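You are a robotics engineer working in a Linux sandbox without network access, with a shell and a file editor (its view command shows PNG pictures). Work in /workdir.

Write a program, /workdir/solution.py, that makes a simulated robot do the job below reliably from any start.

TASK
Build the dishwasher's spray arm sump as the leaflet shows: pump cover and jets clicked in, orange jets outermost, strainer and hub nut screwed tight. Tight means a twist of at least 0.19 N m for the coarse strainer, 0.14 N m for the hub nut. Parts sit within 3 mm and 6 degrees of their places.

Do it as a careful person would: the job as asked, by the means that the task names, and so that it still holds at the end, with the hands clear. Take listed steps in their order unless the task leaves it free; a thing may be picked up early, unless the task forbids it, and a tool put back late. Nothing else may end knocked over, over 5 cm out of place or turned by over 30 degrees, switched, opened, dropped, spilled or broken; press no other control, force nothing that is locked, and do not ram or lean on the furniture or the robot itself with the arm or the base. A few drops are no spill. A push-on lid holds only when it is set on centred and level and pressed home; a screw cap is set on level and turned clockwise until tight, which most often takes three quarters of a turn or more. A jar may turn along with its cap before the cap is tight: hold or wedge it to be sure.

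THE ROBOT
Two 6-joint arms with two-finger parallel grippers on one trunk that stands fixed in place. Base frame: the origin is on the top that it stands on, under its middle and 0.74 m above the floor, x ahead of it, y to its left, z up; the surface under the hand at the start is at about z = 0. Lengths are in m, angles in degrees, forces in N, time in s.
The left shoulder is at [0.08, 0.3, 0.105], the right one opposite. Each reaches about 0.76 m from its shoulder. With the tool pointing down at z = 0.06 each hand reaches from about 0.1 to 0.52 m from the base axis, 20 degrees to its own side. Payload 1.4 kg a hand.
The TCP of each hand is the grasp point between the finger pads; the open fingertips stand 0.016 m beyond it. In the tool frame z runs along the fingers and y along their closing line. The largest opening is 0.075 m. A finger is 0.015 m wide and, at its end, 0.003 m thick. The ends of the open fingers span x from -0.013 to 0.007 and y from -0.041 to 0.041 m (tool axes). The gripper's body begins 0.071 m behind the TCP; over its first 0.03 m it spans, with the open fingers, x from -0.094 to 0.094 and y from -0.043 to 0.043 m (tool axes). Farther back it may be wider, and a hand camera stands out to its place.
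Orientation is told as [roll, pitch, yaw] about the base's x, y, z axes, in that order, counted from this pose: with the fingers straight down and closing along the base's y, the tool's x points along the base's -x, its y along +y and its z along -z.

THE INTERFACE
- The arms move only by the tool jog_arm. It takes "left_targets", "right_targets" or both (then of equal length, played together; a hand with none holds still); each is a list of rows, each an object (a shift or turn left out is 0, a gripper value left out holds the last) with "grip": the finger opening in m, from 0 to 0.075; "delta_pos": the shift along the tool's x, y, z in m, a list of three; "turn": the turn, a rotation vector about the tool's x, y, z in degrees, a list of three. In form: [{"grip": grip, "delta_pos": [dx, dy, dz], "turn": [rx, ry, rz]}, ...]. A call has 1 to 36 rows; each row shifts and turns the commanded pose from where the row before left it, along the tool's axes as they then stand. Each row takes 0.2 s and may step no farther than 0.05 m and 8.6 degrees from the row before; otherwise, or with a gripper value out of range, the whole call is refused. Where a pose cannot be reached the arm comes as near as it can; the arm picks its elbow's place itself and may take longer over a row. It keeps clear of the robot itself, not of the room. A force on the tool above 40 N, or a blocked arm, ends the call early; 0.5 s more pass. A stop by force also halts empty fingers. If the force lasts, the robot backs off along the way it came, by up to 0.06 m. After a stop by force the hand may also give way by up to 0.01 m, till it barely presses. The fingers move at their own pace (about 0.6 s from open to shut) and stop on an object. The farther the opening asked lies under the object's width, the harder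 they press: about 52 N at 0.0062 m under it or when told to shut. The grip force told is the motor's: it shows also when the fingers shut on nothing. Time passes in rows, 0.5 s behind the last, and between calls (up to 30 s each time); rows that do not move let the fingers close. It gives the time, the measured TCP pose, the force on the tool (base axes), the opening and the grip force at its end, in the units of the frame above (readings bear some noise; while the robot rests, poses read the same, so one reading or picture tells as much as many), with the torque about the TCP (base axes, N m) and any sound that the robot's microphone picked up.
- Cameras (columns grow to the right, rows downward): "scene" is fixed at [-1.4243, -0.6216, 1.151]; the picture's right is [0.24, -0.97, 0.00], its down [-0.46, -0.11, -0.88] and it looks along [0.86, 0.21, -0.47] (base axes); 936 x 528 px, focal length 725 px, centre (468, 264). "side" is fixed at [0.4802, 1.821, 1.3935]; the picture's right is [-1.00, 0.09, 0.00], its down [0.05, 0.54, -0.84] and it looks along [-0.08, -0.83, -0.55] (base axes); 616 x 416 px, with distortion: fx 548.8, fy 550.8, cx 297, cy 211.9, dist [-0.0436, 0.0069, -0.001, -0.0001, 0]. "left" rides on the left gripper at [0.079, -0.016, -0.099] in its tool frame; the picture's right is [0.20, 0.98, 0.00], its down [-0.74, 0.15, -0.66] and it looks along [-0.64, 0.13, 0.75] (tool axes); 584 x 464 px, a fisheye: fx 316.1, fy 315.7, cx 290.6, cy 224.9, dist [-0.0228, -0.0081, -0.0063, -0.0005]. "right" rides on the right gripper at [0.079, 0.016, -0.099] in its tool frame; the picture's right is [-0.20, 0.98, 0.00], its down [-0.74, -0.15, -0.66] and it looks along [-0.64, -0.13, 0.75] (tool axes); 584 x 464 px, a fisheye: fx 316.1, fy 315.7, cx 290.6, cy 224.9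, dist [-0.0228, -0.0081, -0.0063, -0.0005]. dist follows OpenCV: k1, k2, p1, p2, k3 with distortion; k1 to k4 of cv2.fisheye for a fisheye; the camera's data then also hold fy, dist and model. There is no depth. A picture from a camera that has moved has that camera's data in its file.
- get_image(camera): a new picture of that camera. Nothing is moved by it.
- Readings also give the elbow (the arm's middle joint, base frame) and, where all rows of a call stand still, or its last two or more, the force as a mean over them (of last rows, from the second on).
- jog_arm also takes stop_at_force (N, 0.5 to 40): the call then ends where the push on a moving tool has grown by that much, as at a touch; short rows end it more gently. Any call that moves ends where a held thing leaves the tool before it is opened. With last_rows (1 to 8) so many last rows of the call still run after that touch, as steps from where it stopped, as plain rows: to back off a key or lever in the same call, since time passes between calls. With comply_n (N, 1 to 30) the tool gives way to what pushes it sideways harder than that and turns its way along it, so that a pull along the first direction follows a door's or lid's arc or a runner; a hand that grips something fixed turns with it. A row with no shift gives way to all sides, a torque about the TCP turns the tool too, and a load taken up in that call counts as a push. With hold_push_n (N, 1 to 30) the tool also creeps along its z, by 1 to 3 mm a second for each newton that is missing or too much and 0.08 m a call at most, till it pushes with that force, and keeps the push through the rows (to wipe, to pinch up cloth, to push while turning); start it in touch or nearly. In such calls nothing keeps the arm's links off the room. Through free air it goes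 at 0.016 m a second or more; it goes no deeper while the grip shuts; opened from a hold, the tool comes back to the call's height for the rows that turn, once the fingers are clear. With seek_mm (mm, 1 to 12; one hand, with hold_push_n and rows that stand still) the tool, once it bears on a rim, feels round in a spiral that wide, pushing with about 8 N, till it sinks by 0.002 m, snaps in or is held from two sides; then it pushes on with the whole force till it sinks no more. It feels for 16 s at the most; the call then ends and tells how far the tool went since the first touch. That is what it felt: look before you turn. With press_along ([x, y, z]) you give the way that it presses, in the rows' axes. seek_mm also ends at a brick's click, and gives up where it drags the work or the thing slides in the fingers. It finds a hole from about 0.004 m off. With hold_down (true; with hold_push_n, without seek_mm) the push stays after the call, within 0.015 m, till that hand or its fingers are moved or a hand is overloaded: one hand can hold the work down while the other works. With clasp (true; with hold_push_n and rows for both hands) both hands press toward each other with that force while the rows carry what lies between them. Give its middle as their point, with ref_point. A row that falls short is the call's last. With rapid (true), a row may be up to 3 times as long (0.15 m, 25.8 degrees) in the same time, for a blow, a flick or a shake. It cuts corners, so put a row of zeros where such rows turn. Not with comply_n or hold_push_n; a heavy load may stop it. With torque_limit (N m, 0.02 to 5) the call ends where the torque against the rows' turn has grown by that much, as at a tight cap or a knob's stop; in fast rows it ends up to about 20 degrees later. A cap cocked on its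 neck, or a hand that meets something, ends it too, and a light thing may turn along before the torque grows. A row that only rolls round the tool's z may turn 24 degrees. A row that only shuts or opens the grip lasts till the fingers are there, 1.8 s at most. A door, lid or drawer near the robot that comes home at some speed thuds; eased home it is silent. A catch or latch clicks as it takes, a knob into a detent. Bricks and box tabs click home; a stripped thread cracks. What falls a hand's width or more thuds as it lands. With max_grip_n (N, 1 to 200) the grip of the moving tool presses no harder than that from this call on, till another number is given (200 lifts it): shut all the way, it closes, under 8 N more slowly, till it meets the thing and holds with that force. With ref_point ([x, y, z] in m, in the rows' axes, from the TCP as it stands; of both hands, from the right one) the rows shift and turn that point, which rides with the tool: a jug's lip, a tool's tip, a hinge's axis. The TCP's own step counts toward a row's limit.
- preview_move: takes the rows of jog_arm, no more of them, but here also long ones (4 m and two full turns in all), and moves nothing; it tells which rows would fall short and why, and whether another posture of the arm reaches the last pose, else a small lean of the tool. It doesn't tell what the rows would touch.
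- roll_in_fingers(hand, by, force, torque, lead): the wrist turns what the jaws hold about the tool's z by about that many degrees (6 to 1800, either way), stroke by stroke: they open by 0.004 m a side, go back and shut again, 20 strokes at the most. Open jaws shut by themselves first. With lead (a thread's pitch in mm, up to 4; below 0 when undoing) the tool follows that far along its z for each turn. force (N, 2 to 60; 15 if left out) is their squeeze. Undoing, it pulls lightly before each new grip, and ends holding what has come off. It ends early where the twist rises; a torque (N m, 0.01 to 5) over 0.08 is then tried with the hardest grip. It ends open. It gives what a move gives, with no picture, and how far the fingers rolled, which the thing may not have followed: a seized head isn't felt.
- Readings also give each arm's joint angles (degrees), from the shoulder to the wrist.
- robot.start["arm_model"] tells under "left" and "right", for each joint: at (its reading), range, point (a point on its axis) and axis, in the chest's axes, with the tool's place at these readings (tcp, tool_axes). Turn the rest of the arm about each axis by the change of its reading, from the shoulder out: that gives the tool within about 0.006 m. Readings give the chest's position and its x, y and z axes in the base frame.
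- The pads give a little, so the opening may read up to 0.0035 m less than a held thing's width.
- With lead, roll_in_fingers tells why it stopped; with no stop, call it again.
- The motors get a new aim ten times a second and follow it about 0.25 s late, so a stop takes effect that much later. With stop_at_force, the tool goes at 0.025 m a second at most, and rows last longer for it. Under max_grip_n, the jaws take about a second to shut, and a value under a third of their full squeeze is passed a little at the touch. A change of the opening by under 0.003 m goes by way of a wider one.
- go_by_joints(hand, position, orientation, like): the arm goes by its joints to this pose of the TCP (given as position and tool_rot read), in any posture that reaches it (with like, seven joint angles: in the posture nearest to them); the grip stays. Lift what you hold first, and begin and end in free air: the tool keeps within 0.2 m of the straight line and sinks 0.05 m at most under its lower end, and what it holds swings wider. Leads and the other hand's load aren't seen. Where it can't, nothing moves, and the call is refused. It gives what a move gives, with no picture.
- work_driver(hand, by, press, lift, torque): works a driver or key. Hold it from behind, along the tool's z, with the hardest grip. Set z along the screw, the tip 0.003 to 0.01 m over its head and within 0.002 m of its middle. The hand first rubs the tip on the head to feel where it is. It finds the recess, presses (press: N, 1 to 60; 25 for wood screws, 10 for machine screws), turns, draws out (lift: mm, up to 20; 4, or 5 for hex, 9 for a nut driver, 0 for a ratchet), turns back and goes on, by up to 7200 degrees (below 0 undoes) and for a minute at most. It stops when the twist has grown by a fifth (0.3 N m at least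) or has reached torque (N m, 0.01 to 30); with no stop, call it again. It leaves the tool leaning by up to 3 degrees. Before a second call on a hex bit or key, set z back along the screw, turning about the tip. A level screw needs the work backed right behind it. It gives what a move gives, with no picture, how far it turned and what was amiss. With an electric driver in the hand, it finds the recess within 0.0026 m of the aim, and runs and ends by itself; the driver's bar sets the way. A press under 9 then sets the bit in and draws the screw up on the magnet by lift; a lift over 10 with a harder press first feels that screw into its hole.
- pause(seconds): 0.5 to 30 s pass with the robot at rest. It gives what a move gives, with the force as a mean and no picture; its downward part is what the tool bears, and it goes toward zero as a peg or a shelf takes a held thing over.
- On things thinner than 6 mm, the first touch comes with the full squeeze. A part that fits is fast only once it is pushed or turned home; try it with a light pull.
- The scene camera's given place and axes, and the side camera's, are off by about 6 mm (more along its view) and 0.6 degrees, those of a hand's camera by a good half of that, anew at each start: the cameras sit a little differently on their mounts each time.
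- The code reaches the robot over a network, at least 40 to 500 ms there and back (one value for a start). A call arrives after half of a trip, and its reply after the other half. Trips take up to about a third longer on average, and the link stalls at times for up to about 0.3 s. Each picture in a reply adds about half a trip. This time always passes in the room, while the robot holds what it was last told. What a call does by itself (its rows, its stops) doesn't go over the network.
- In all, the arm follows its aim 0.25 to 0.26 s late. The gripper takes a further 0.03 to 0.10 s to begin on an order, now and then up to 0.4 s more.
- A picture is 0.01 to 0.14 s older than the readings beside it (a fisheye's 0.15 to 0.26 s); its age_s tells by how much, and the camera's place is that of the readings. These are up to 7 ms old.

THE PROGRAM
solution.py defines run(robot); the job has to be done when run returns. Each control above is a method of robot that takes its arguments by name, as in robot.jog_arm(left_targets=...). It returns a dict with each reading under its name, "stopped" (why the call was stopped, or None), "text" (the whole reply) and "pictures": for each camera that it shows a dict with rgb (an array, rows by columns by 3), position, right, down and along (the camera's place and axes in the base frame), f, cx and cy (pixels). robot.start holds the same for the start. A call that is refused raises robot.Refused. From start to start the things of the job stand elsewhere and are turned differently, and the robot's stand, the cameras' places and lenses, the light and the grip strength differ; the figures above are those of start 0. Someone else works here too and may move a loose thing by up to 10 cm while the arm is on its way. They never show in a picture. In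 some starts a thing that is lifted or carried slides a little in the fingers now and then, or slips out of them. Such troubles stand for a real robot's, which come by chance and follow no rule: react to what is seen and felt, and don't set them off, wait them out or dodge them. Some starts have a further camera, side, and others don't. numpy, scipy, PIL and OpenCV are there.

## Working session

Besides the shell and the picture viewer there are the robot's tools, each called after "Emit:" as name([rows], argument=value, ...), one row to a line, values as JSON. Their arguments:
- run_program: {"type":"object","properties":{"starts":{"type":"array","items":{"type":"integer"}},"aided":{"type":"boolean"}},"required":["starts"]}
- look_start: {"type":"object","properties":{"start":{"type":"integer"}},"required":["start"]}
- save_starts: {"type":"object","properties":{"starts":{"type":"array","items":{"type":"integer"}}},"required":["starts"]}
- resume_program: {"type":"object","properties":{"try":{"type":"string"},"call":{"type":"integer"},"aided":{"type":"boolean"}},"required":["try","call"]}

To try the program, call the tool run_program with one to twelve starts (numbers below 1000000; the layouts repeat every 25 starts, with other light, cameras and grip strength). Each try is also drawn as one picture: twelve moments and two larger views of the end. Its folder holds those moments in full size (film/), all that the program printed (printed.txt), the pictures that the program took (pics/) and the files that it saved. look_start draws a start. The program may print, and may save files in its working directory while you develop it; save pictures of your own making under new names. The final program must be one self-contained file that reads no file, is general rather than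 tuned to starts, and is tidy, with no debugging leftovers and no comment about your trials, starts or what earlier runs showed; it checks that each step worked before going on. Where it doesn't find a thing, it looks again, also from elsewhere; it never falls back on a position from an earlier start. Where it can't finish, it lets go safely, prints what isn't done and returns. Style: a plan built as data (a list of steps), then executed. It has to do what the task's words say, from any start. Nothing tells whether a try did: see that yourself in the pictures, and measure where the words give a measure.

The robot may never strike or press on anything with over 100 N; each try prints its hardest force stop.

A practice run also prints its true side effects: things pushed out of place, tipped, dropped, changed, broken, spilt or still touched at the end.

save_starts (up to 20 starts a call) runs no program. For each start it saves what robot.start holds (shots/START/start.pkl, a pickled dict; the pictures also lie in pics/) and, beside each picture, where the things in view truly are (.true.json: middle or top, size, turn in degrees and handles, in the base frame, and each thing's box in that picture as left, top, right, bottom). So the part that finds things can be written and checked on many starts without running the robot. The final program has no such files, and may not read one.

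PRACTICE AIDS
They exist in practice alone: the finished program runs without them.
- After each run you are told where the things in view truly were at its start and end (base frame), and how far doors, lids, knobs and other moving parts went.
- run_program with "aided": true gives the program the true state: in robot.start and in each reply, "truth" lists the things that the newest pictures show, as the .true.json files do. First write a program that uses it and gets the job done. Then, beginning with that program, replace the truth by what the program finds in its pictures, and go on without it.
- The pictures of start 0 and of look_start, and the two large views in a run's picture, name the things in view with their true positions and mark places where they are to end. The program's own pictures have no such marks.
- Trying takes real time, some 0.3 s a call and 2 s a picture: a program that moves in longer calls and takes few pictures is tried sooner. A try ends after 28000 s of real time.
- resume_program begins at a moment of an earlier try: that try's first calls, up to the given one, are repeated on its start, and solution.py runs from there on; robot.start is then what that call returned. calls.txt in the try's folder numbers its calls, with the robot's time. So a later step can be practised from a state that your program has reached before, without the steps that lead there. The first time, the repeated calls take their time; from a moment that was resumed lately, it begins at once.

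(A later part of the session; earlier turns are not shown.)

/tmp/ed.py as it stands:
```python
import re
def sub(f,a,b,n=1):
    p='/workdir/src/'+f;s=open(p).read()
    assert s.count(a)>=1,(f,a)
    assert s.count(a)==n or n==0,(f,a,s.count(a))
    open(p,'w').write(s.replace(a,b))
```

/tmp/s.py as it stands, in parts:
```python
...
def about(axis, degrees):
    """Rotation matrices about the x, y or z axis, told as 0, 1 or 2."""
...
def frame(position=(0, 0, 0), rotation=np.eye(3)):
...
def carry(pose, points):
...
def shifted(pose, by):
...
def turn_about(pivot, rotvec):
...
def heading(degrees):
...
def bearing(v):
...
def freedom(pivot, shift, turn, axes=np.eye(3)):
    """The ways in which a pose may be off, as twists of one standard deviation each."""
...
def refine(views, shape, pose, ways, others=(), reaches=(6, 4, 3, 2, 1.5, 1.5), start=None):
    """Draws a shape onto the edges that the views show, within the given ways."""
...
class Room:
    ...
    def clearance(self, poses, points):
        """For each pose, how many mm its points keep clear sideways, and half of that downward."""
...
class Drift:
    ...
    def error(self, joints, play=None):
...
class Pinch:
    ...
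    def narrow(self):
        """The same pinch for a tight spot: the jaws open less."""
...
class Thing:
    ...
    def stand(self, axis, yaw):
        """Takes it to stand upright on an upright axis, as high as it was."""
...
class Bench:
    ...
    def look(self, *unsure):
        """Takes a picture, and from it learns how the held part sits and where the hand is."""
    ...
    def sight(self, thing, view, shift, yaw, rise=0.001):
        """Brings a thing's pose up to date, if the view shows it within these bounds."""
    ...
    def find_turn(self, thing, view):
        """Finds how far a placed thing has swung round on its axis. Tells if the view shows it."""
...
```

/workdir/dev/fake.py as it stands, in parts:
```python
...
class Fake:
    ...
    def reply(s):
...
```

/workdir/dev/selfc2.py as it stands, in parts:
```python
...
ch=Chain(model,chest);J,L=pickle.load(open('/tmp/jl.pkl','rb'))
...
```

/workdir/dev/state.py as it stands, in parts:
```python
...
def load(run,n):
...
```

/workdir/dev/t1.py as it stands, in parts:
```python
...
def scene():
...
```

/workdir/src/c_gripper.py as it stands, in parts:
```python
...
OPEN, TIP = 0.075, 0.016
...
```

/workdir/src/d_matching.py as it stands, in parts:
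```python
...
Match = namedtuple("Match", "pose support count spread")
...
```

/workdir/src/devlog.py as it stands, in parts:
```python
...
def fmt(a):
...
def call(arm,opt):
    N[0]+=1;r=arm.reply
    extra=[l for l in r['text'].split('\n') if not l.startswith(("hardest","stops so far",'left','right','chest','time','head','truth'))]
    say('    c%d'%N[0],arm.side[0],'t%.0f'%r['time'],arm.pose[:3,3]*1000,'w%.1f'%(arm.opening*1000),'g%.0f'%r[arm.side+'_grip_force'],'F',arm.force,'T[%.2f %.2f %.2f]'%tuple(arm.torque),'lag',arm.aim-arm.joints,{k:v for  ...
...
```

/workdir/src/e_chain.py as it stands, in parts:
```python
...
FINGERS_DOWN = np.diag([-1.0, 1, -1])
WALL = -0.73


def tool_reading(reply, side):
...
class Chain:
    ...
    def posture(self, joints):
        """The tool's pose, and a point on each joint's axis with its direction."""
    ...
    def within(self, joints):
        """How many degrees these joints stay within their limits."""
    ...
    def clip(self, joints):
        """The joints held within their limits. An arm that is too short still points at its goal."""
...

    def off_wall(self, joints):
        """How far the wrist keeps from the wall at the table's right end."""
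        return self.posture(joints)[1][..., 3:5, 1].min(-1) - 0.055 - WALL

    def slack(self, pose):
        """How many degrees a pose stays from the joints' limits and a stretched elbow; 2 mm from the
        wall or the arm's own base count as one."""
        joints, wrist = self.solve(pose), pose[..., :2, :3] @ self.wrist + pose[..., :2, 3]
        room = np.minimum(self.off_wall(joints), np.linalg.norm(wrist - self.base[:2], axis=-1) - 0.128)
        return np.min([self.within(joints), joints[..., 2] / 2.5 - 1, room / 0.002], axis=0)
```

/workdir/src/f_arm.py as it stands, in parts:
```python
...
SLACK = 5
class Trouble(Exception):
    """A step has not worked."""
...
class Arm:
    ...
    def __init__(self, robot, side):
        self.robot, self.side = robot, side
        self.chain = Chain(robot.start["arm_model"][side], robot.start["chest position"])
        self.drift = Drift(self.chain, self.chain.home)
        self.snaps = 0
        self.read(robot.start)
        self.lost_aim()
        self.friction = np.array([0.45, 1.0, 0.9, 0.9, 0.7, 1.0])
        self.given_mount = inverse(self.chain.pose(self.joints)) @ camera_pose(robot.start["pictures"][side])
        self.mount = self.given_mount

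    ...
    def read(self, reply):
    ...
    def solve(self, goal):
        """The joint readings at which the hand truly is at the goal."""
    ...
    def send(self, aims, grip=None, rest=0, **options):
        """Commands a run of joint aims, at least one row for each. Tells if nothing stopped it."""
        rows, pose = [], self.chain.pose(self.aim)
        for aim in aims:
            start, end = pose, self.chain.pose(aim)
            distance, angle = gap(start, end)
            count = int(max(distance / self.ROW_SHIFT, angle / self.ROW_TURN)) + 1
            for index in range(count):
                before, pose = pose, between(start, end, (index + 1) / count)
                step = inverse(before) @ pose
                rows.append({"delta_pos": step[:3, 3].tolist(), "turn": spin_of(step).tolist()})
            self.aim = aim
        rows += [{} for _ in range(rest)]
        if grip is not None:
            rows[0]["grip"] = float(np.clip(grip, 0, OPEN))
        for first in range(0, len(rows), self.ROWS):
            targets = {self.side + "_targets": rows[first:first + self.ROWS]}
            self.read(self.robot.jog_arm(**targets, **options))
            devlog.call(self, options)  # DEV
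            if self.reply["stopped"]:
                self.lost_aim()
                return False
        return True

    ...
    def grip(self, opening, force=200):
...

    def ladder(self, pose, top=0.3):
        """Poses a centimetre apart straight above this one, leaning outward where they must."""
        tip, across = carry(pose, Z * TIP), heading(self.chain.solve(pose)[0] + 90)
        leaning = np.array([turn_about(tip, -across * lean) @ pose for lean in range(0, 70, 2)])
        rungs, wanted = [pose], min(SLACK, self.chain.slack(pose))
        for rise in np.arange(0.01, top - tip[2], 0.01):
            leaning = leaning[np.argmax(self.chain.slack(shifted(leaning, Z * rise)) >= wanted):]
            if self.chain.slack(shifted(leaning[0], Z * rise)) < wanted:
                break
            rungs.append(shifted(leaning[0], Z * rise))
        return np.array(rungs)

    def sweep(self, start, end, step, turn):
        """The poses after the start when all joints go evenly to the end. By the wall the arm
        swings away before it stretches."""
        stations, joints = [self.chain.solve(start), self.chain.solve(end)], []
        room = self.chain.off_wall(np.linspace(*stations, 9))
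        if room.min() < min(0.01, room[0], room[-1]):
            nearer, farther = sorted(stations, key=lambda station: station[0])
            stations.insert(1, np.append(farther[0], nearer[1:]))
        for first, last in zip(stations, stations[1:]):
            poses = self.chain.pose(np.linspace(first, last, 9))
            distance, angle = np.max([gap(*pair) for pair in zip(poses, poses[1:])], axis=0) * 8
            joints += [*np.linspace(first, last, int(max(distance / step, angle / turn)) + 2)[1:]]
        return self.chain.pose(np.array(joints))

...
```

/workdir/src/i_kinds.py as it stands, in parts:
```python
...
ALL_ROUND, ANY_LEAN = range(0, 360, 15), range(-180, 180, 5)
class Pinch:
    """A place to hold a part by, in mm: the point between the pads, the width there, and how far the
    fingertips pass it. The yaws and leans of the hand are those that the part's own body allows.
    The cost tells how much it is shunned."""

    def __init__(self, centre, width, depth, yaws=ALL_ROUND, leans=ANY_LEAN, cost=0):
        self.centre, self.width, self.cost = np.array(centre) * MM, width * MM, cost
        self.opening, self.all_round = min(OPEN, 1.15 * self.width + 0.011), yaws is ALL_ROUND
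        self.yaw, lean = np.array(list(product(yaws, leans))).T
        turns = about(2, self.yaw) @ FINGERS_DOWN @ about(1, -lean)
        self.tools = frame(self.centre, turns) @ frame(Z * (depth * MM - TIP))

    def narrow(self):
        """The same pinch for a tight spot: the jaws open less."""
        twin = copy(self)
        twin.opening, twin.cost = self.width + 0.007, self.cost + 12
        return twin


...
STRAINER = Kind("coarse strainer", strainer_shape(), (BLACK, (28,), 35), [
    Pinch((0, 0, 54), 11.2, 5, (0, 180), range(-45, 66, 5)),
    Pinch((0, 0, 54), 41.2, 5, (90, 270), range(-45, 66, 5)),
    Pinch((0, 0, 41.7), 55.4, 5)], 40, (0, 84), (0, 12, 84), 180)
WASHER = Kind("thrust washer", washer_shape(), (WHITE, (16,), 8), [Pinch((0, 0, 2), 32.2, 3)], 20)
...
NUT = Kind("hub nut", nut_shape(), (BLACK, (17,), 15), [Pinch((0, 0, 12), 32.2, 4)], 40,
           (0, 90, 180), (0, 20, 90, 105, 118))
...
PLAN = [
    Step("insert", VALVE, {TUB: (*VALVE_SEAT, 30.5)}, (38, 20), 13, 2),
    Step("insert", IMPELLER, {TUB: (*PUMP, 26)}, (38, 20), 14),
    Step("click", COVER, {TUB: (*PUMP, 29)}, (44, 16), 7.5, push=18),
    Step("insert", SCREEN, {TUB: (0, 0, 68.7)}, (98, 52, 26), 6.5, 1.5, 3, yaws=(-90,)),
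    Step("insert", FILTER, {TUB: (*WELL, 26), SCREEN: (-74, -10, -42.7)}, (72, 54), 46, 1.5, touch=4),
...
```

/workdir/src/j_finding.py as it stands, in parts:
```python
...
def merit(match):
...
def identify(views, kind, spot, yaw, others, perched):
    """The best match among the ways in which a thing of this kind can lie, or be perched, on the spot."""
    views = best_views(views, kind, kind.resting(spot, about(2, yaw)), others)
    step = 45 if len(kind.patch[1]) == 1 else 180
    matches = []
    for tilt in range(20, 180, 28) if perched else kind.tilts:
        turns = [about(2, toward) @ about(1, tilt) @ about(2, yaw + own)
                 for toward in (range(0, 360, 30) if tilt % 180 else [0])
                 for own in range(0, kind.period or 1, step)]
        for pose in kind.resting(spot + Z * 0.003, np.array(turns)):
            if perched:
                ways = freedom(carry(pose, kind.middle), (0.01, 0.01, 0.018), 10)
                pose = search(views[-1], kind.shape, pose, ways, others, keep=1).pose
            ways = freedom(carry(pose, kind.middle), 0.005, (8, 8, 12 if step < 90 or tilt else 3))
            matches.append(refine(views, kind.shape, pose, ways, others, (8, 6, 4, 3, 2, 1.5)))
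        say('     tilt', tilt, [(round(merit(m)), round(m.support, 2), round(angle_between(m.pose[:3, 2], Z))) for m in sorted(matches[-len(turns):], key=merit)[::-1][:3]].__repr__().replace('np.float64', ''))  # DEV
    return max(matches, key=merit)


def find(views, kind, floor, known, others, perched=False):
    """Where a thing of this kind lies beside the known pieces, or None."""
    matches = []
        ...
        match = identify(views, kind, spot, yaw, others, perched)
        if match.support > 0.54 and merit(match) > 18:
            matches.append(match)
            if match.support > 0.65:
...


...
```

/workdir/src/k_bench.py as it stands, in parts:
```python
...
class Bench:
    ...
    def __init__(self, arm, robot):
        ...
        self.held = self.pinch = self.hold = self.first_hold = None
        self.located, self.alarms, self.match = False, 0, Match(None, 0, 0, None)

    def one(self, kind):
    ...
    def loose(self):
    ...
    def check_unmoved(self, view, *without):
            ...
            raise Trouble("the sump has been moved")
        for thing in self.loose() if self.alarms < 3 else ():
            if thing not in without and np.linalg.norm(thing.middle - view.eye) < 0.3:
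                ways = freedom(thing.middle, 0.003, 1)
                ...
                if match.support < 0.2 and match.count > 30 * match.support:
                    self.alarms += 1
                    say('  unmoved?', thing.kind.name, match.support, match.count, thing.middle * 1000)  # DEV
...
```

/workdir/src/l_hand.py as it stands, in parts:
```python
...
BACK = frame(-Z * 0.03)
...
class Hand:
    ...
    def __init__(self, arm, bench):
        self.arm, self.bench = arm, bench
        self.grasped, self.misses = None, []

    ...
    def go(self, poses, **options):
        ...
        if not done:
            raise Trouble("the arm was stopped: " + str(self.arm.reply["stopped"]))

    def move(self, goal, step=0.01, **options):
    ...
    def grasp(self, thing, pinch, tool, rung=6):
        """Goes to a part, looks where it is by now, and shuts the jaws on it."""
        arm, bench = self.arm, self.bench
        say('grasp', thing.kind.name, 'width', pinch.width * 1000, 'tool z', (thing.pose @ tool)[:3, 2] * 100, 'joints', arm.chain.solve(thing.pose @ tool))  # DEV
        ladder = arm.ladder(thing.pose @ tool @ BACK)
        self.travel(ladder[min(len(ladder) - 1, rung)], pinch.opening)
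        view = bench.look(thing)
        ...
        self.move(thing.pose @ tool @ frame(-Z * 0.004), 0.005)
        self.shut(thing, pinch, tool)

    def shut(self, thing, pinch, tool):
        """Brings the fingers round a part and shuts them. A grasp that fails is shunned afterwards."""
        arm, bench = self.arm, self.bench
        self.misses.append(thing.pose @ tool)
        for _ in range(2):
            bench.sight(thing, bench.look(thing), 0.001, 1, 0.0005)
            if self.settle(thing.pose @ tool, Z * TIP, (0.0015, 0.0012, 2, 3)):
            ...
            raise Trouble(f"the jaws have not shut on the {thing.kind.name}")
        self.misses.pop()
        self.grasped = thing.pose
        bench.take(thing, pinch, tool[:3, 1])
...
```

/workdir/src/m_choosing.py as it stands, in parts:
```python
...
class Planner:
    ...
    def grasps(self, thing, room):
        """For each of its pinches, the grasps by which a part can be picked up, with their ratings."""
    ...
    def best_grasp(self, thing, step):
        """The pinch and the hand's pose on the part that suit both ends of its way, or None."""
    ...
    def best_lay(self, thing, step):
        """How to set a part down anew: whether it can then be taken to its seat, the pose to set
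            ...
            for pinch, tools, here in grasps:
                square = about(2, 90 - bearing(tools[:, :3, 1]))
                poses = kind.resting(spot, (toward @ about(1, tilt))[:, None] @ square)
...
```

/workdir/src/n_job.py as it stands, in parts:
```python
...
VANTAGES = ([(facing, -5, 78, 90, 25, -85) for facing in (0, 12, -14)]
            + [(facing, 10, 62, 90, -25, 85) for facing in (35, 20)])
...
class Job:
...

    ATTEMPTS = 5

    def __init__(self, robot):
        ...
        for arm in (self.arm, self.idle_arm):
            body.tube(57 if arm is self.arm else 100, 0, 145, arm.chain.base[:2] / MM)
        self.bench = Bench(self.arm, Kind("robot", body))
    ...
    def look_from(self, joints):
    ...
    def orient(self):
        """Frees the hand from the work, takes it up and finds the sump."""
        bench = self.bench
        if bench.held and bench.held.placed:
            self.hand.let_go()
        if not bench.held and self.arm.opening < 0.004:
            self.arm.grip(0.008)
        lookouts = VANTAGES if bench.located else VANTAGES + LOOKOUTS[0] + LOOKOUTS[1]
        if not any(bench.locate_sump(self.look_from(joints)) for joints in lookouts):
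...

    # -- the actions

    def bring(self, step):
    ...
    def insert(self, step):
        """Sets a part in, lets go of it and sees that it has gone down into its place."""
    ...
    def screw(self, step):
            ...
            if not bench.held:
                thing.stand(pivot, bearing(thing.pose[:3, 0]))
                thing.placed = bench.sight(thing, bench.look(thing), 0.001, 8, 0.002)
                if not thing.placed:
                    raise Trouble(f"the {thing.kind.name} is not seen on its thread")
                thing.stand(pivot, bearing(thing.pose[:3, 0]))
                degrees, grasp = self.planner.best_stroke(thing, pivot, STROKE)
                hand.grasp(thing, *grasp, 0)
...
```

```bash
cd /workdir; cat > /tmp/e1.py <<'E'
import sys;sys.path.insert(0,'/tmp')
from ed import sub
# self-collision
sub('e_chain.py','''WALL = -0.73
''','''WALL = -0.73
BULGES = np.array([(87, 17, -109, 60), (-44, 0, -140, 95), *product((-10, -65), (-35, 35), [-75], [80])]) * MM
''')
sub('e_chain.py','''    def off_wall(self, joints):
        """How far the wrist keeps from the wall at the table's right end."""
        return self.posture(joints)[1][..., 3:5, 1].min(-1) - 0.055 - WALL

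    def slack(self, pose):
        """How many degrees a pose stays from the joints' limits and a stretched elbow; 2 mm from the
        wall or the arm's own base count as one."""
        joints, wrist = self.solve(pose), pose[..., :2, :3] @ self.wrist + pose[..., :2, 3]
        room = np.minimum(self.off_wall(joints), np.linalg.norm(wrist - self.base[:2], axis=-1) - 0.128)
        return np.min([self.within(joints), joints[..., 2] / 2.5 - 1, room / 0.002], axis=0)
''','''    def clearance(self, joints):
        """How far the wrist keeps from the wall at the table's right end, and the hand from the arm
        itself. Each bulge of the hand is a point and how far that must stay from the upper arm's axis."""
        pose, points, _ = self.posture(joints)
        bulges, upper = carry(pose, BULGES[:, :3]) - points[..., 1:2, :], points[..., 2:3, :] - points[..., 1:2, :]
        along = np.clip((bulges * upper).sum(-1, keepdims=True) / self.links[0] ** 2, -0.2, 1)
        return np.min([(np.linalg.norm(bulges - along * upper, axis=-1) - BULGES[:, 3]).min(-1),
                       np.linalg.norm((points[..., 4, :] - self.base)[..., :2], axis=-1) - 0.128,
                       points[..., 3:5, 1].min(-1) - 0.055 - WALL], axis=0)

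    def slack(self, pose):
        """How many degrees a pose stays from the joints' limits and a stretched elbow; 2 mm of
        clearance count as one."""
        joints = self.solve(pose)
        return np.min([self.within(joints), joints[..., 2] / 2.5 - 1, self.clearance(joints) / 0.002], axis=0)
''')
sub('f_arm.py','room = self.chain.off_wall(np.linspace(*stations, 9))','room = self.chain.clearance(np.linspace(*stations, 9))')
sub('f_arm.py','''By the wall the arm
        swings away before it stretches.''','''Where it is cramped the
        arm swings away before it stretches.''')
sub('f_arm.py','''            if self.reply["stopped"]:
''','''            self.cramped = "would meet the robot's body" in self.reply["text"]
            if self.reply["stopped"] or self.cramped:
''')
sub('f_arm.py','''        self.snaps = 0
''','''        self.snaps, self.cramped = 0, False
''')
sub('l_hand.py','''raise Trouble("the arm was stopped: " + str(self.arm.reply["stopped"]))''','''raise Trouble("the arm was stopped: " + (self.arm.reply["stopped"] or "it would meet itself"))''')
sub('n_job.py','''        if not bench.held and self.arm.opening < 0.004:
            self.arm.grip(0.008)
''','''        if not bench.held and arm.opening < 0.004:
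            arm.grip(0.008)
        if arm.cramped:
            self.hand.move(shifted(arm.pose, heading(arm.joints[0]) * 0.03 + Z * 0.015))
''')
sub('n_job.py','''finds the sump."""
        bench = self.bench
''','''finds the sump."""
        arm, bench = self.arm, self.bench
''')
sub('n_job.py','57 if arm is self.arm','66 if arm is self.arm')
sub('n_job.py','ATTEMPTS = 5','ATTEMPTS = 8')
sub('devlog.py','''if not l.startswith(("hardest","stops so far",'left','right','chest','time','head','truth'))]''','''if not l.startswith(("hardest","stops so far",'left','right_','right joints','chest','time','head','truth'))]''')
# alarms
sub('k_bench.py','self.located, self.alarms, self.match = False, 0, Match(None, 0, 0, None)','self.located, self.suspects, self.match = False, [], Match(None, 0, 0, None)')
sub('k_bench.py','''        for thing in self.loose() if self.alarms < 3 else ():
            if thing not in without and''','''        for thing in self.loose():
            if thing not in (*without, *self.suspects) and''')
sub('k_bench.py','self.alarms += 1','self.suspects.append(thing)')
# finding
sub('j_finding.py','if match.support > 0.54 and merit(match) > 18:','if merit(match) > (18 if match.support > 0.54 else 55):')
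sub('j_finding.py','''    return max(matches, key=merit)


def find(''','''    best = max(matches, key=merit).pose
    ways = freedom(carry(best, kind.middle), 0.002, 4)
    matches += [refine(views, kind.shape, best @ frame(rotation=about(2, own)), ways, others, (6, 4, 3, 2, 1.5))
                for own in range(0, kind.period if step < 90 else 0, 10)]
    return max(matches, key=merit)


def find(''')
# endwise pinch
sub('i_kinds.py','''    The cost tells how much it is shunned."""

    def __init__(self, centre, width, depth, yaws=ALL_ROUND, leans=ANY_LEAN, cost=0):
        self.centre, self.width, self.cost = np.array(centre) * MM, width * MM, cost
''','''    The cost tells how much it is shunned. An endwise pinch shuts along the axis of a lying part."""

    def __init__(self, centre, width, depth, yaws=ALL_ROUND, leans=ANY_LEAN, cost=0, endwise=False):
        self.centre, self.width, self.cost, self.endwise = np.array(centre) * MM, width * MM, cost, endwise
''')
sub('i_kinds.py','turns = about(2, self.yaw) @ FINGERS_DOWN','turns = about(0, 90 * endwise) @ about(2, self.yaw) @ FINGERS_DOWN')
sub('i_kinds.py','''    Pinch((0, 0, 41.7), 55.4, 5)], 40''','''    Pinch((0, 0, 41.7), 55.4, 5),
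    Pinch((0, 0, 30), 60.1, 6, (0, 180), cost=10, endwise=True)], 40''')
sub('m_choosing.py','bearing(tools[:, :3, 1]))','bearing(tools[:, :3, 0 if pinch.endwise else 1]))')
E
python3 /tmp/e1.py; cat > /tmp/q.py <<'E'
import sys;sys.path.insert(0,'/workdir/dev')
from state import *
m_choosing.say=lambda *a:print(*[devlog.fmt(x) for x in a])
for run,n,kind,st in (('018_start160',386,STRAINER,5),('018_start168',409,NUT,8)):
    job,v=load(run,n);b=job.bench;t=b.one(kind);room=b.room(t);ch=job.arm.chain
    t0=time.time()
    print([(p.width,len(tl),h.max()) for p,tl,h in job.planner.grasps(t,room)])
    print(job.planner.best_grasp(t,PLAN[st]))
    h,pose,(pinch,tool)=job.planner.best_lay(t,PLAN[st]);P=t.pose@tool
    print(pinch.width,P[:3,2].round(2),ch.solve(P).round(),ch.slack(P),ch.clearance(ch.solve(P)),(pose@tool)[:3,2].round(2),len(job.arm.ladder(P@BACK)),time.time()-t0)
E
python3 /tmp/q.py
```

```text
[(0.0601, 3, np.float64(39.31008639548118)), (0.0601, 3, np.float64(27.31008639548118))]
  option 60.10 3 0 36.00 -inf
  option 60.10 3 0 24.00 -inf
None
  lay 154.91 True [415.0 -392.5 44.3] axis [-0.0 -99.5 10.5]
0.0601 [ 0.4 -0.  -0.9] [-36.  48.  45.  69.  10.  40.] 16.85367717828694 0.0832176162822037 [ 0.  -0.1 -1. ] 26 0.29202818870544434
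[]
NoneTraceback (most recent call last):
  File "/tmp/q.py", line 9, in <module>
    h,pose,(pinch,tool)=job.planner.best_lay(t,PLAN[st]);P=t.pose@tool
                        ~~~~~~~~~~~~~~~~~~~~^^^^^^^^^^^^
  File "/workdir/src/m_choosing.py", line 90, in best_lay
    raise Trouble(f"the {kind.name} cannot be taken hold of where it lies")
f_arm.Trouble: the hub nut cannot be taken hold of where it lies
```

```bash
cd /workdir; cat > /tmp/q.py <<'E'
import sys;sys.path.insert(0,'/workdir/dev')
from state import *
job,v=load('018_start168',409);b=job.bench;t=b.one(NUT);room=b.room(t);ch=job.arm.chain
print(t.middle*1000,b.robot.pose[:3,3]*1000,ch.base,job.arm.drift.error(np.array([0,10,130,80,0,0.]))[:3,3]*1000,ch.shoulder*1000)
for p in (NUT.pinches[0],NUT.pinches[0].narrow()):
    P=t.pose@p.tools
    s=[ch.slack(e) for e in (P,P@BACK,shifted(P,Z*.015))];sl=np.min(s,0);down=P[:,2,2]<-0.3
    op=job.arm.points(p.opening);sh=job.arm.points(p.width)
    tips=room.clearance(P,np.vstack([q[q[:,2]>TIP-.012] for q in (op,sh)]));body=np.minimum(room.clearance(P,op[op[:,2]<=TIP-.012]),room.clearance(P@BACK,op))
    print(p.width,len(P),'down',down.sum(),'slack',((sl>5)&down).sum(),'clear',(down&(tips>=0)&(body>=2)).sum(),'both',((sl>5)&down&(tips>=0)&(body>=2)).sum())
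    k=np.where(down&(tips>=0)&(body>=2))[0]
    for i in k[np.argsort(-sl[k])][:6]: print('  clear',sl[i].round(1),P[i,:3,2].round(2),P[i,:3,1].round(2),ch.solve(P[i]).round(),tips[i],body[i],[x[i].round(1) for x in s])
    k=np.where(down&(sl>5))[0]
    for i in k[np.argsort(-np.minimum(tips,body)[k])][:6]: print('  reach',sl[i].round(1),P[i,:3,2].round(2),P[i,:3,1].round(2),ch.solve(P[i]).round(),tips[i],body[i])
E
python3 /tmp/q.py | sed 's/np.float64//g'; python3 - <<'E'
import json,glob
for n in range(25):
    fs=glob.glob('/workdir/shots/%d/pics/*scene.true.json'%n)+glob.glob('/workdir/shots/%d/*scene.true.json'%n)
    if not fs: continue
    T=json.load(open(fs[0]))
    T=T if isinstance(T,list) else T.get('things',T)
    o=[]
    for t in T:
        c=t.get('centre') or t.get('middle')
        if c and ((c[0]-.06)**2+(c[1]+.3)**2)**.5<0.15: o.append((t['name'],c,t.get('tilt')))
    print(n,o)
E
```

```text
[ 145.5 -296.8   11. ] [-4.1  0.6 -2.2] [ 0.1 -0.3  0. ] [1.8 7.9 8.1] [ 20.  104.8]
0.032200000000000006 1728 down 696 slack 24 clear 29 both 0
  clear 4.3 [-0.5  0.2 -0.9] [ 0.5  0.9 -0. ] [-16.   6. 123.  80.   6. -13.] 6 4 [(4.3), (8.2), (4.8)]
  clear 3.6 [-0.3  0.3 -0.9] [ 0.7  0.7 -0. ] [-24.  -2. 128.  78.   7. -20.] 6 2 [(3.6), (10.3), (3.7)]
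  clear 3.4 [-0.3  0.5 -0.8] [ 0.9  0.5 -0. ] [-36.   6. 127.  79.  12. -21.] 4 4 [(4.4), (11.0), (3.4)]
  clear 3.2 [-0.4  0.2 -0.9] [ 0.5  0.9 -0. ] [-15.   0. 126.  79.   5. -14.] 6 6 [(3.2), (6.9), (3.9)]
  clear 2.3 [-0.3  0.1 -0.9] [ 0.5  0.9 -0. ] [-14.  -5. 128.  77.   4. -15.] 6 4 [(2.3), (5.8), (3.2)]
  clear 0.2 [-0.3  0.4 -0.9] [ 0.9  0.5 -0. ] [-35.   1. 129.  78.  11. -23.] 4 6 [(0.5), (7.3), (0.2)]
  reach 6.0 [-0.8  0.2 -0.6] [ 0.3  1.  -0. ] [ -9.  30. 112.  89.   4.  -5.] 2 -1
  reach 5.5 [-0.7  0.4 -0.6] [ 0.5  0.9 -0. ] [-19.  33. 112.  90.   8.  -8.] 0 -1
  reach 7.5 [-0.7  0.4 -0.6] [ 0.5  0.9 -0. ] [-19.  28. 114.  87.   8.  -8.] 2 -1
  reach 7.6 [-0.6  0.3 -0.7] [ 0.5  0.9 -0. ] [-18.  23. 116.  85.   7.  -9.] 4 -1
  reach 6.7 [-0.6  0.3 -0.8] [ 0.5  0.9 -0. ] [-18.  17. 119.  84.   7. -10.] 4 -1
  reach 5.6 [-0.5  0.3 -0.8] [ 0.5  0.9 -0. ] [-17.  12. 121.  82.   6. -12.] 4 -1
0.032200000000000006 1728 down 696 slack 24 clear 35 both 0
  clear 4.3 [-0.5  0.2 -0.9] [ 0.5  0.9 -0. ] [-16.   6. 123.  80.   6. -13.] 6 4 [(4.3), (8.2), (4.8)]
  clear 3.6 [-0.3  0.3 -0.9] [ 0.7  0.7 -0. ] [-24.  -2. 128.  78.   7. -20.] 6 2 [(3.6), (10.3), (3.7)]
  clear 3.4 [-0.3  0.5 -0.8] [ 0.9  0.5 -0. ] [-36.   6. 127.  79.  12. -21.] 6 6 [(4.4), (11.0), (3.4)]
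  clear 3.2 [-0.4  0.2 -0.9] [ 0.5  0.9 -0. ] [-15.   0. 126.  79.   5. -14.] 6 6 [(3.2), (6.9), (3.9)]
  clear 2.3 [-0.3  0.1 -0.9] [ 0.5  0.9 -0. ] [-14.  -5. 128.  77.   4. -15.] 6 4 [(2.3), (5.8), (3.2)]
  clear 0.2 [-0.3  0.4 -0.9] [ 0.9  0.5 -0. ] [-35.   1. 129.  78.  11. -23.] 6 9 [(0.5), (7.3), (0.2)]
  reach 6.0 [-0.8  0.2 -0.6] [ 0.3  1.  -0. ] [ -9.  30. 112.  89.   4.  -5.] 4 -1
  reach 5.5 [-0.7  0.4 -0.6] [ 0.5  0.9 -0. ] [-19.  33. 112.  90.   8.  -8.] 0 -1
  reach 7.5 [-0.7  0.4 -0.6] [ 0.5  0.9 -0. ] [-19.  28. 114.  87.   8.  -8.] 4 -1
  reach 7.6 [-0.6  0.3 -0.7] [ 0.5  0.9 -0. ] [-18.  23. 116.  85.   7.  -9.] 4 -1
  reach 6.7 [-0.6  0.3 -0.8] [ 0.5  0.9 -0. ] [-18.  17. 119.  84.   7. -10.] 4 -1
  reach 5.6 [-0.5  0.3 -0.8] [ 0.5  0.9 -0. ] [-17.  12. 121.  82.   6. -12.] 4 -1
0 []
1 []
2 []
3 [('coarse strainer', [0.189, -0.328, 0.031], 0)]
4 []
5 []
6 [('new spray arm', [0.185, -0.247, 0.008], 0)]
7 []
8 []
9 []
10 []
11 []
12 []
13 []
14 []
15 [('pump impeller', [0.209, -0.314, 0.02], 49), ('pump cover', [0.18, -0.376, 0.014], 0)]
16 []
17 [('pump cover', [0.17, -0.213, 0.014], 0)]
18 [('hub nut', [0.152, -0.297, 0.011], 180)]
19 []
20 []
21 [('new spray arm', [0.17, -0.226, 0.008], 0)]
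22 [('pump cover', [0.196, -0.358, 0.023], 21)]
23 [('hub nut', [0.165, -0.385, 0.011], 0)]
```

```bash
cd /workdir; cat > /tmp/e1.py <<'E'
import sys;sys.path.insert(0,'/tmp')
from ed import sub
sub('e_chain.py','[(87, 17, -109, 60), (-44, 0, -140, 95), *product((-10, -65), (-35, 35), [-75], [80])]','[(87, 17, -109, 60), (-44, 0, -140, 90), *product((-10, -65), (-35, 35), [-75], [76])]')
sub('e_chain.py','axis=-1) - 0.128,','axis=-1) - 0.12,')
E
python3 /tmp/e1.py; python3 /tmp/q.py | sed 's/np.float64//g' | head -9; cat >> dev/selfc2.py <<'E'
J,L=pickle.load(open('/tmp/jl.pkl','rb'));k=np.abs(J[:,0])<45;J,L=J[k],L[k]
c=ch.clearance(J)*1000
for t in (5,10,15,20): print(t,'bad admitted',(c[L==1]>t).mean().round(3),'good lost',(c[L==0]<t).mean().round(3))
E
dev/py selfc2.py | tail -4
cat > /tmp/q2.py <<'E'
import sys;sys.path.insert(0,'/workdir/dev')
from state import *
m_choosing.say=lambda *a:print(*[devlog.fmt(x) for x in a])
for run,n,kind,st in (('018_start168',409,NUT,8),):
    job,v=load(run,n);b=job.bench;t=b.one(kind);room=b.room(t);ch=job.arm.chain
    t0=time.time()
    print([(p.width,len(tl),h.max()) for p,tl,h in job.planner.grasps(t,room)])
    print(job.planner.best_grasp(t,PLAN[st]))
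    h,pose,(pinch,tool)=job.planner.best_lay(t,PLAN[st]);P=t.pose@tool
    print(pinch.width,P[:3,2].round(2),ch.solve(P).round(),ch.slack(P),ch.clearance(ch.solve(P)),(pose@tool)[:3,2].round(2),len(job.arm.ladder(P@BACK)),time.time()-t0)
    for p in job.arm.ladder(P)[::2]: print(p[:3,3].round(3)*1000,p[:3,2].round(2),ch.solve(p).round(),ch.slack(p).round(1))
E
python3 /tmp/q2.py
```

```text
[ 145.5 -296.8   11. ] [-4.1  0.6 -2.2] [ 0.1 -0.3  0. ] [1.8 7.9 8.1] [ 20.  104.8]
0.032200000000000006 1728 down 696 slack 28 clear 29 both 2
  clear 5.6 [-0.3  0.3 -0.9] [ 0.7  0.7 -0. ] [-24.  -2. 128.  78.   7. -20.] 6 2 [(5.6), (11.8), (5.7)]
  clear 5.4 [-0.3  0.5 -0.8] [ 0.9  0.5 -0. ] [-36.   6. 127.  79.  12. -21.] 4 4 [(6.4), (13.0), (5.4)]
  clear 4.3 [-0.5  0.2 -0.9] [ 0.5  0.9 -0. ] [-16.   6. 123.  80.   6. -13.] 6 4 [(4.3), (8.2), (4.8)]
  clear 3.2 [-0.4  0.2 -0.9] [ 0.5  0.9 -0. ] [-15.   0. 126.  79.   5. -14.] 6 6 [(3.2), (6.9), (3.9)]
  clear 2.3 [-0.3  0.1 -0.9] [ 0.5  0.9 -0. ] [-14.  -5. 128.  77.   4. -15.] 6 4 [(2.3), (5.8), (3.2)]
  clear 2.2 [-0.3  0.4 -0.9] [ 0.9  0.5 -0. ] [-35.   1. 129.  78.  11. -23.] 4 6 [(2.5), (9.3), (2.2)]
  reach 5.4 [-0.3  0.5 -0.8] [ 0.9  0.5 -0. ] [-36.   6. 127.  79.  12. -21.] 4 4
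5 bad admitted 0.122 good lost 0.136
10 bad admitted 0.079 good lost 0.179
15 bad admitted 0.043 good lost 0.217
20 bad admitted 0.018 good lost 0.262
[(0.032200000000000006, 2, np.float64(41.39626520996389)), (0.032200000000000006, 2, np.float64(32.310074186265844))]
  option 32.20 2 0 41.40 -inf
  option 32.20 2 0 29.40 -inf
None
  lay 154.61 True [280.0 -285.0 34.0] axis [70.7 -70.7 0.0]
0.032200000000000006 [-0.3  0.5 -0.8] [-36.   6. 127.  79.  12. -21.] 6.3782673138287755 0.01275653462765755 [ 0.6 -0.6 -0.6] 7 0.5198454856872559
[ 149. -303.   20.] [-0.3  0.5 -0.8] [-36.   6. 127.  79.  12. -21.] 6.4
[ 149. -303.   40.] [-0.3  0.5 -0.8] [-36.   3. 125.  85.  12. -21.] 5.2
[ 149. -303.   60.] [-0.3  0.5 -0.8] [-36.  -0. 122.  90.  12. -21.] 5.1
[ 149. -303.   80.] [-0.3  0.5 -0.8] [-36.  -3. 119.  96.  12. -21.] 5.7
```

```bash
cd /workdir; cat > /tmp/e1.py <<'E'
import sys;sys.path.insert(0,'/tmp')
from ed import sub
s=open('/workdir/src/e_chain.py').read()
i=s.index('    def clearance(self, joints):')
s=s[:i]+'''    def off_wall(self, points):
        """How far the wrist keeps from the wall at the table's right end."""
        return points[..., 3:5, 1].min(-1) - 0.055 - WALL

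    def off_itself(self, pose, points):
        """How far the hand's bulges keep from the upper arm and the base, beyond their own room."""
        bulges, upper = carry(pose, BULGES[:, :3]) - points[..., 1:2, :], np.diff(points[..., 1:3, :], axis=-2)
        along = np.clip((bulges * upper).sum(-1, keepdims=True) / self.links[0] ** 2, -0.2, 1)
        return np.minimum((np.linalg.norm(bulges - along * upper, axis=-1) - BULGES[:, 3]).min(-1),
                          np.linalg.norm((points[..., 4, :] - self.base)[..., :2], axis=-1) - 0.12)

    def slack(self, pose):
        """How many degrees a pose stays from the joints' limits and a stretched elbow; 2 mm from the
        wall or the arm itself count as one."""
        joints = self.solve(pose)
        pose, points, _ = self.posture(joints)
        room = np.minimum(self.off_wall(points), self.off_itself(pose, points))
        return np.min([self.within(joints), joints[..., 2] / 2.5 - 1, room / 0.002], axis=0)
'''
open('/workdir/src/e_chain.py','w').write(s)
sub('f_arm.py','room = self.chain.clearance(np.linspace(*stations, 9))','room = self.chain.off_wall(self.chain.posture(np.linspace(*stations, 9))[1])')
sub('f_arm.py','''Where it is cramped the
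        arm swings away before it stretches.''','''By the wall the arm
        swings away before it stretches.''')
s=open('/workdir/src/f_arm.py').read()
i=s.index('    def ladder(');j=s.index('    def sweep(')
s=s[:i]+'''    def ladder(self, pose, top=0.3):
        """Poses a centimetre apart straight above this one, leaning or edging outward where they must."""
        tip, outward = carry(pose, Z * TIP), heading(self.chain.solve(pose)[0])
        leaning = np.array([turn_about(tip, np.cross(outward, Z) * lean) @ pose for lean in range(0, 70, 2)])
        rungs, wanted = [pose], min(SLACK, self.chain.slack(pose))
        for _ in np.arange(0.01, top - tip[2], 0.01):
            choices = [shifted(leaning, Z * 0.01 + outward * edge) for edge in (0, 0.003, 0.006, 0.009)]
            fitting = (poses[self.chain.slack(poses) >= wanted] for poses in choices)
            leaning = next(filter(len, fitting), None)
            if leaning is None:
                break
            rungs.append(leaning[0])
        return np.array(rungs)

'''+s[j:]
open('/workdir/src/f_arm.py','w').write(s)
sub('l_hand.py','''        ladder = arm.ladder(thing.pose @ tool @ BACK)
''','''        self.misses.append(thing.pose @ tool)
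        ladder = arm.ladder(thing.pose @ tool @ BACK)
''')
sub('l_hand.py','''        self.shut(thing, pinch, tool)

    def shut(self, thing, pinch, tool):
        """Brings the fingers round a part and shuts them. A grasp that fails is shunned afterwards."""
        arm, bench = self.arm, self.bench
        self.misses.append(thing.pose @ tool)
''','''        self.shut(thing, pinch, tool)
        self.misses.pop()

    def shut(self, thing, pinch, tool):
        """Brings the fingers round a part and shuts them."""
        arm, bench = self.arm, self.bench
''')
sub('l_hand.py','''        self.misses.pop()
        self.grasped''','''        self.grasped''')
sub('l_hand.py','''"""Goes to a part, looks where it is by now, and shuts the jaws on it."""''','''"""Goes to a part, looks where it is by now, and shuts the jaws on it.
        A grasp that fails is shunned afterwards."""''')
E
python3 /tmp/e1.py; sed -i 's/ch.clearance(ch.solve(P)),//' /tmp/q2.py; python3 /tmp/q2.py
```

```text
[(0.032200000000000006, 2, np.float64(41.39626520996389)), (0.032200000000000006, 2, np.float64(32.310074186265844))]
  option 32.20 2 0 41.40 -inf
  option 32.20 2 0 29.40 -inf
None
  lay 154.61 True [280.0 -285.0 34.0] axis [70.7 -70.7 0.0]
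0.032200000000000006 [-0.3  0.5 -0.8] [-36.   6. 127.  79.  12. -21.] 6.3782673138287755 [ 0.6 -0.6 -0.6] 6 0.5083072185516357
[ 149. -303.   20.] [-0.3  0.5 -0.8] [-36.   6. 127.  79.  12. -21.] 6.4
[ 149. -303.   40.] [-0.3  0.5 -0.8] [-36.   3. 125.  85.  12. -21.] 5.2
[ 149. -303.   60.] [-0.3  0.5 -0.8] [-36.  -0. 122.  90.  12. -21.] 5.1
[ 149. -303.   80.] [-0.3  0.5 -0.8] [-36.  -3. 119.  96.  12. -21.] 5.7
```

```bash
cd /workdir; cat >> /tmp/q2.py <<'E'
    p=job.arm.ladder(P)[-1];tip,outward=carry(p,Z*TIP),heading(ch.solve(p)[0])
    for e in (0,.009,.015,.02):
        Q=shifted(np.array([turn_about(tip,np.cross(outward,Z)*l)@p for l in range(0,12,2)]),Z*.01+outward*e)
        Jq=ch.solve(Q);ps,pt,_=ch.posture(Jq);print(e,Jq[:,3].round(),(ch.off_itself(ps,pt)*1000).round())
E
python3 /tmp/q2.py | tail -4
```

```text
0 [98. 98. 97. 97. 97. 96.] [13. 12. 10.  9.  8.  7.]
0.009 [98. 98. 97. 97. 96. 96.] [20. 19. 18. 17. 16. 15.]
0.015 [98. 98. 97. 97. 96. 96.] [25. 24. 23. 22. 21. 20.]
0.02 [98. 97. 97. 96. 96. 95.] [30. 29. 28. 26. 25. 24.]
```

```bash
cd /workdir; cat > /tmp/e1.py <<'E'
import sys;sys.path.insert(0,'/tmp')
from ed import sub
sub('f_arm.py','''            choices = [shifted(leaning, Z * 0.01 + outward * edge) for edge in (0, 0.003, 0.006, 0.009)]
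            fitting = (poses[self.chain.slack(poses) >= wanted] for poses in choices)
            leaning = next(filter(len, fitting), None)
            if leaning is None:
                break
            rungs.append(leaning[0])
''','''            for edge in (0, 0.005, 0.01, 0.016):
                higher = shifted(leaning, Z * 0.01 + outward * edge)
                fits = self.chain.slack(higher) >= wanted
                if fits.any():
                    break
            else:
                break
            leaning = higher[fits.argmax():]
            rungs.append(leaning[0])
''')
E
python3 /tmp/e1.py; python3 /tmp/q2.py | tail -20 | head -16
```

```text
0.032200000000000006 [-0.3  0.5 -0.8] [-36.   6. 127.  79.  12. -21.] 6.3782673138287755 [ 0.6 -0.6 -0.6] 26 0.5159056186676025
[ 149. -303.   20.] [-0.3  0.5 -0.8] [-36.   6. 127.  79.  12. -21.] 6.4
[ 149. -303.   40.] [-0.3  0.5 -0.8] [-36.   3. 125.  85.  12. -21.] 5.2
[ 149. -303.   60.] [-0.3  0.5 -0.8] [-36.  -0. 122.  90.  12. -21.] 5.1
[ 149. -303.   80.] [-0.3  0.5 -0.8] [-36.  -3. 119.  96.  12. -21.] 5.7
[ 154. -306.  102.] [-0.1  0.3 -0.9] [-36. -21. 118.  97.  12. -21.] 5.2
[ 163. -313.  122.] [ 0.1  0.2 -1. ] [-36. -29. 115.  97.  12. -21.] 5.0
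[ 178. -324.  142.] [ 0.2  0.1 -1. ] [-36. -30. 110.  97.  12. -21.] 5.2
[ 189. -331.  162.] [ 0.3  0.1 -1. ] [-36. -32. 106.  96.  12. -21.] 5.4
[ 200. -340.  182.] [ 0.3  0.  -0.9] [-36. -31. 101.  97.  12. -21.] 5.2
[ 207. -345.  201.] [ 0.4 -0.  -0.9] [-36. -33.  97.  96.  12. -21.] 5.2
[ 219. -353.  221.] [ 0.4 -0.  -0.9] [-36. -30.  91.  97.  12. -21.] 5.2
[ 226. -358.  241.] [ 0.5 -0.1 -0.9] [-36. -29.  87.  96.  12. -21.] 5.3
[ 233. -364.  260.] [ 0.5 -0.1 -0.8] [-36. -29.  83.  96.  12. -21.] 5.6
[ 240. -369.  280.] [ 0.6 -0.1 -0.8] [-36. -28.  79.  96.  12. -21.] 6.3
[ 248. -375.  299.] [ 0.6 -0.2 -0.8] [-36. -25.  73.  97.  12. -21.] 5.1
```

```bash
cd /workdir; cat > /tmp/e1.py <<'E'
import sys;sys.path.insert(0,'/tmp')
from ed import sub
sub('n_job.py','''                thing.stand(pivot, bearing(thing.pose[:3, 0]))
                thing.placed = bench.sight(thing, bench.look(thing), 0.001, 8, 0.002)
                if not thing.placed:
                    raise Trouble(f"the {thing.kind.name} is not seen on its thread")
                thing.stand(pivot, bearing(thing.pose[:3, 0]))
''','''                thing.placed = self.seen_on_thread(thing, pivot, near=bool(turned))
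                if not thing.placed:
                    raise Trouble(f"the {thing.kind.name} is not seen on its thread")
''')
sub('n_job.py','''    # -- the actions
''','''    def seen_on_thread(self, thing, pivot, near):
        """Sees how a part stands on its thread, from here if the hand is near, and else from above."""
        bench = self.bench
        for joints in [None] * near + VANTAGES:
            thing.stand(pivot, bearing(thing.pose[:3, 0]))
            view = self.look_from(joints) if joints else bench.look(thing)
            if joints and thing.kind.period:
                bench.find_turn(thing, view)
            if bench.sight(thing, view, 0.001, 8, 0.002):
                thing.stand(pivot, bearing(thing.pose[:3, 0]))
                return True
        return False

    # -- the actions
''')
E
python3 /tmp/e1.py; X='^  miss|spot |  tilt |confirm |option|sump (True|False)' W=170 dev/ar 018_start170 1 32 1;  X='^  miss|spot |  tilt |confirm |option|sump (True|False)' W=170 dev/ar 018_start170 2 22 1
```

```text
 sight coarse strainer 0.78 94 by [-0.1 0.3 -0.2] [-1.5 0.8 -0.5] at [424 -383.7 43.8] TRUE [425 -384 45] tilt 83 yaw 148 err [-0.9 0 -1.1]
 c203 r t344 [437.2 -353.3 78.3] w58 g0 F [0.7 -0.9 2.4] 
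 look 204 0.75 125 moved [0.6 0.2 0.5] [-0.1 -0.2 -0] 
 sight coarse strainer 0.73 86 by [-0.2 0.1 -0.1] [0.3 -0.1 0.3] at [423.8 -383.6 43.7] TRUE [425 -384 45] tilt 83 yaw 148 err [-1 0.3 -1.2]
 c205 r t347 [438.1 -353.4 72.3] w57.7 g0 F [6.6 2.3 7.6] 
 look 206 0.68 97 moved [-1 -0.4 -1] [-0 0.3 -0.2] 
 sight coarse strainer 0.74 87 by [-1.3 -0.3 -0.7] [1 -0.6 -0] at [422.5 -383.9 43.1] TRUE [425 -384 45] tilt 83 yaw 148 err [-1.2 0.4 -1.3]
 c207 r t350 [438.1 -354.9 69.9] w57.6 g0 F [4.6 4.5 13.1] 
 c208 r t353 [438.9 -355.4 67.8] w57.7 g0 F [4.1 4.5 18.7] 
 c209 r t354 [439.1 -355.1 68.2] w57.7 g0 F [-2.1 2.4 12.7] 
 c210 r t355 [439.1 -355 69.1] w57.8 g0 F [-6.3 -0.4 2.1] 
 c211 r t357 [438.3 -355 68.6] w57.7 g0 F [-4.4 0.3 9.5] 
 c212 r t359 [436.8 -355.5 68.8] w57.7 g0 F [-3 0.6 11.4] 
 c213 r t360 [436.4 -355.7 68.7] w57.5 g0 F [-2.5 0 13.8] 
 look 214 0.69 98 moved [-0.1 0.4 0.3] [0 -0 -0.1] 
 sight coarse strainer 0.72 85 by [-0.2 0.1 -0.4] [0.8 -0.3 0.1] at [422.3 -383.8 42.7] TRUE [425 -384 45] tilt 83 yaw 148 err [-2.5 0.1 -1.9]
 c215 r t363 [436.1 -355.3 68.2] w57.5 g0 F [-2.3 2.7 18.9] 
 c216 r t364 [435.9 -355.3 68.4] w57.4 g0 F [3.2 1.9 15.7] 
 c217 r t366 [434.5 -355.6 69.5] w57.5 g0 F [-1.9 -1 6.6] 
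 c218 r t367 [434.7 -355.8 69.3] w57.8 g0 F [-2.7 -0.8 12.4] 
 c219 r t368 [434.8 -355.8 69.2] w57.8 g0 F [-1.5 -0.1 13.6] 
TROUBLE the fingers do not get round the coarse strainer 
===== screw coarse strainer 1
 look 260 0.73 124 moved [-0.3 -1.1 0.5] [-0.1 -0 -0.1] 
 sight coarse strainer 0.79 93 by [0.1 0.2 0] [0.2 -0.2 0] at [424.2 -383.2 44.1] TRUE [425 -384 45] tilt 83 yaw 148 err [-0.9 0.6 -0.9]
 c261 r t437 [430.4 -370.6 63.9] w74.7 g0 F [5.3 -2.4 6.8] 
 c262 r t439 [431.8 -368 62.1] w74.6 g0 F [3 -1.9 8.4] 
 c263 r t441 [431.9 -367.9 60.3] w74.4 g0 F [4.1 -1.6 10.8] 
 c264 r t442 [432.1 -367.8 59.1] w74.4 g0 F [3.4 -1.5 11.5] 
 c265 r t444 [432.3 -368.8 58.7] w74.4 g0 F [4.5 -1.4 13] 
 c266 r t446 [432.3 -369.5 58.8] w74.4 g0 F [3.9 0.3 14.4] 
 c267 r t447 [432.2 -369.8 58.5] w74.3 g0 F [2.8 1 14.2] 
 c268 r t449 [429.3 -370.1 54.7] w54.9 g40 F [2.6 0.6 11.7] {'max_grip_n': 40} 
 c269 r t450 [423.9 -370.5 56] w54.9 g40 F [-5.7 -0.7 0.3] 
 hold 0.73 72 0.76 76 centre [2.4 0.3 10.8] turn [-0.2 0.3 0.4]
 look 270 0.78 66 moved [0.9 -0.3 -0.9] [-0.2 -0.1 0.2] TRUE [419 -385 45] tilt 84 yaw 149 err [-0.7 -0.8 -1.5]
TROUBLE the coarse strainer cannot be set in as it is held 
===== screw coarse strainer 2
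```

```bash
cd /workdir; dev/py vw.py 018_start170 204 214 260 270; grep -n "^grasp coarse\|  lay" runs/018_start170/dev.txt | head
```

```text
441:  lay 175.79 True [425.0 -380.0 44.3] axis [49.7 86.1 10.5]
442:grasp coarse strainer width 55.40 tool z [-8.7 -40.8 -90.9] joints [-34.8 46.2 44.5 79.1 -22.6 -52.9]
492:grasp coarse strainer width 41.20 tool z [-1.2 -35.6 -93.4] joints [5.0 32.0 70.9 79.8 -20.7 52.7]
567:grasp coarse strainer width 55.40 tool z [3.6 -27.7 -96.0] joints [1.8 27.0 76.8 74.5 -16.1 57.0]
638:  lay 178.82 True [312.5 60.0 44.5] axis [-96.1 25.7 10.5]
662:grasp coarse strainer width 41.20 tool z [57.6 -21.3 -78.9] joints [76.9 39.7 66.4 79.4 -37.6 86.3]
924:  lay 180.31 True [312.5 60.0 48.1] axis [0.0 0.0 100.0]
986:grasp coarse strainer width 41.20 tool z [33.3 -2.8 -94.3] joints [57.0 33.7 55.8 80.9 -17.1 -60.4]
1046:grasp coarse strainer width 11.20 tool z [18.5 38.0 -90.6] joints [28.7 19.2 70.8 69.2 14.2 32.7]
1070:grasp coarse strainer width 41.20 tool z [27.5 32.1 -90.6] joints [29.9 17.5 73.6 65.1 8.1 17.8]
```

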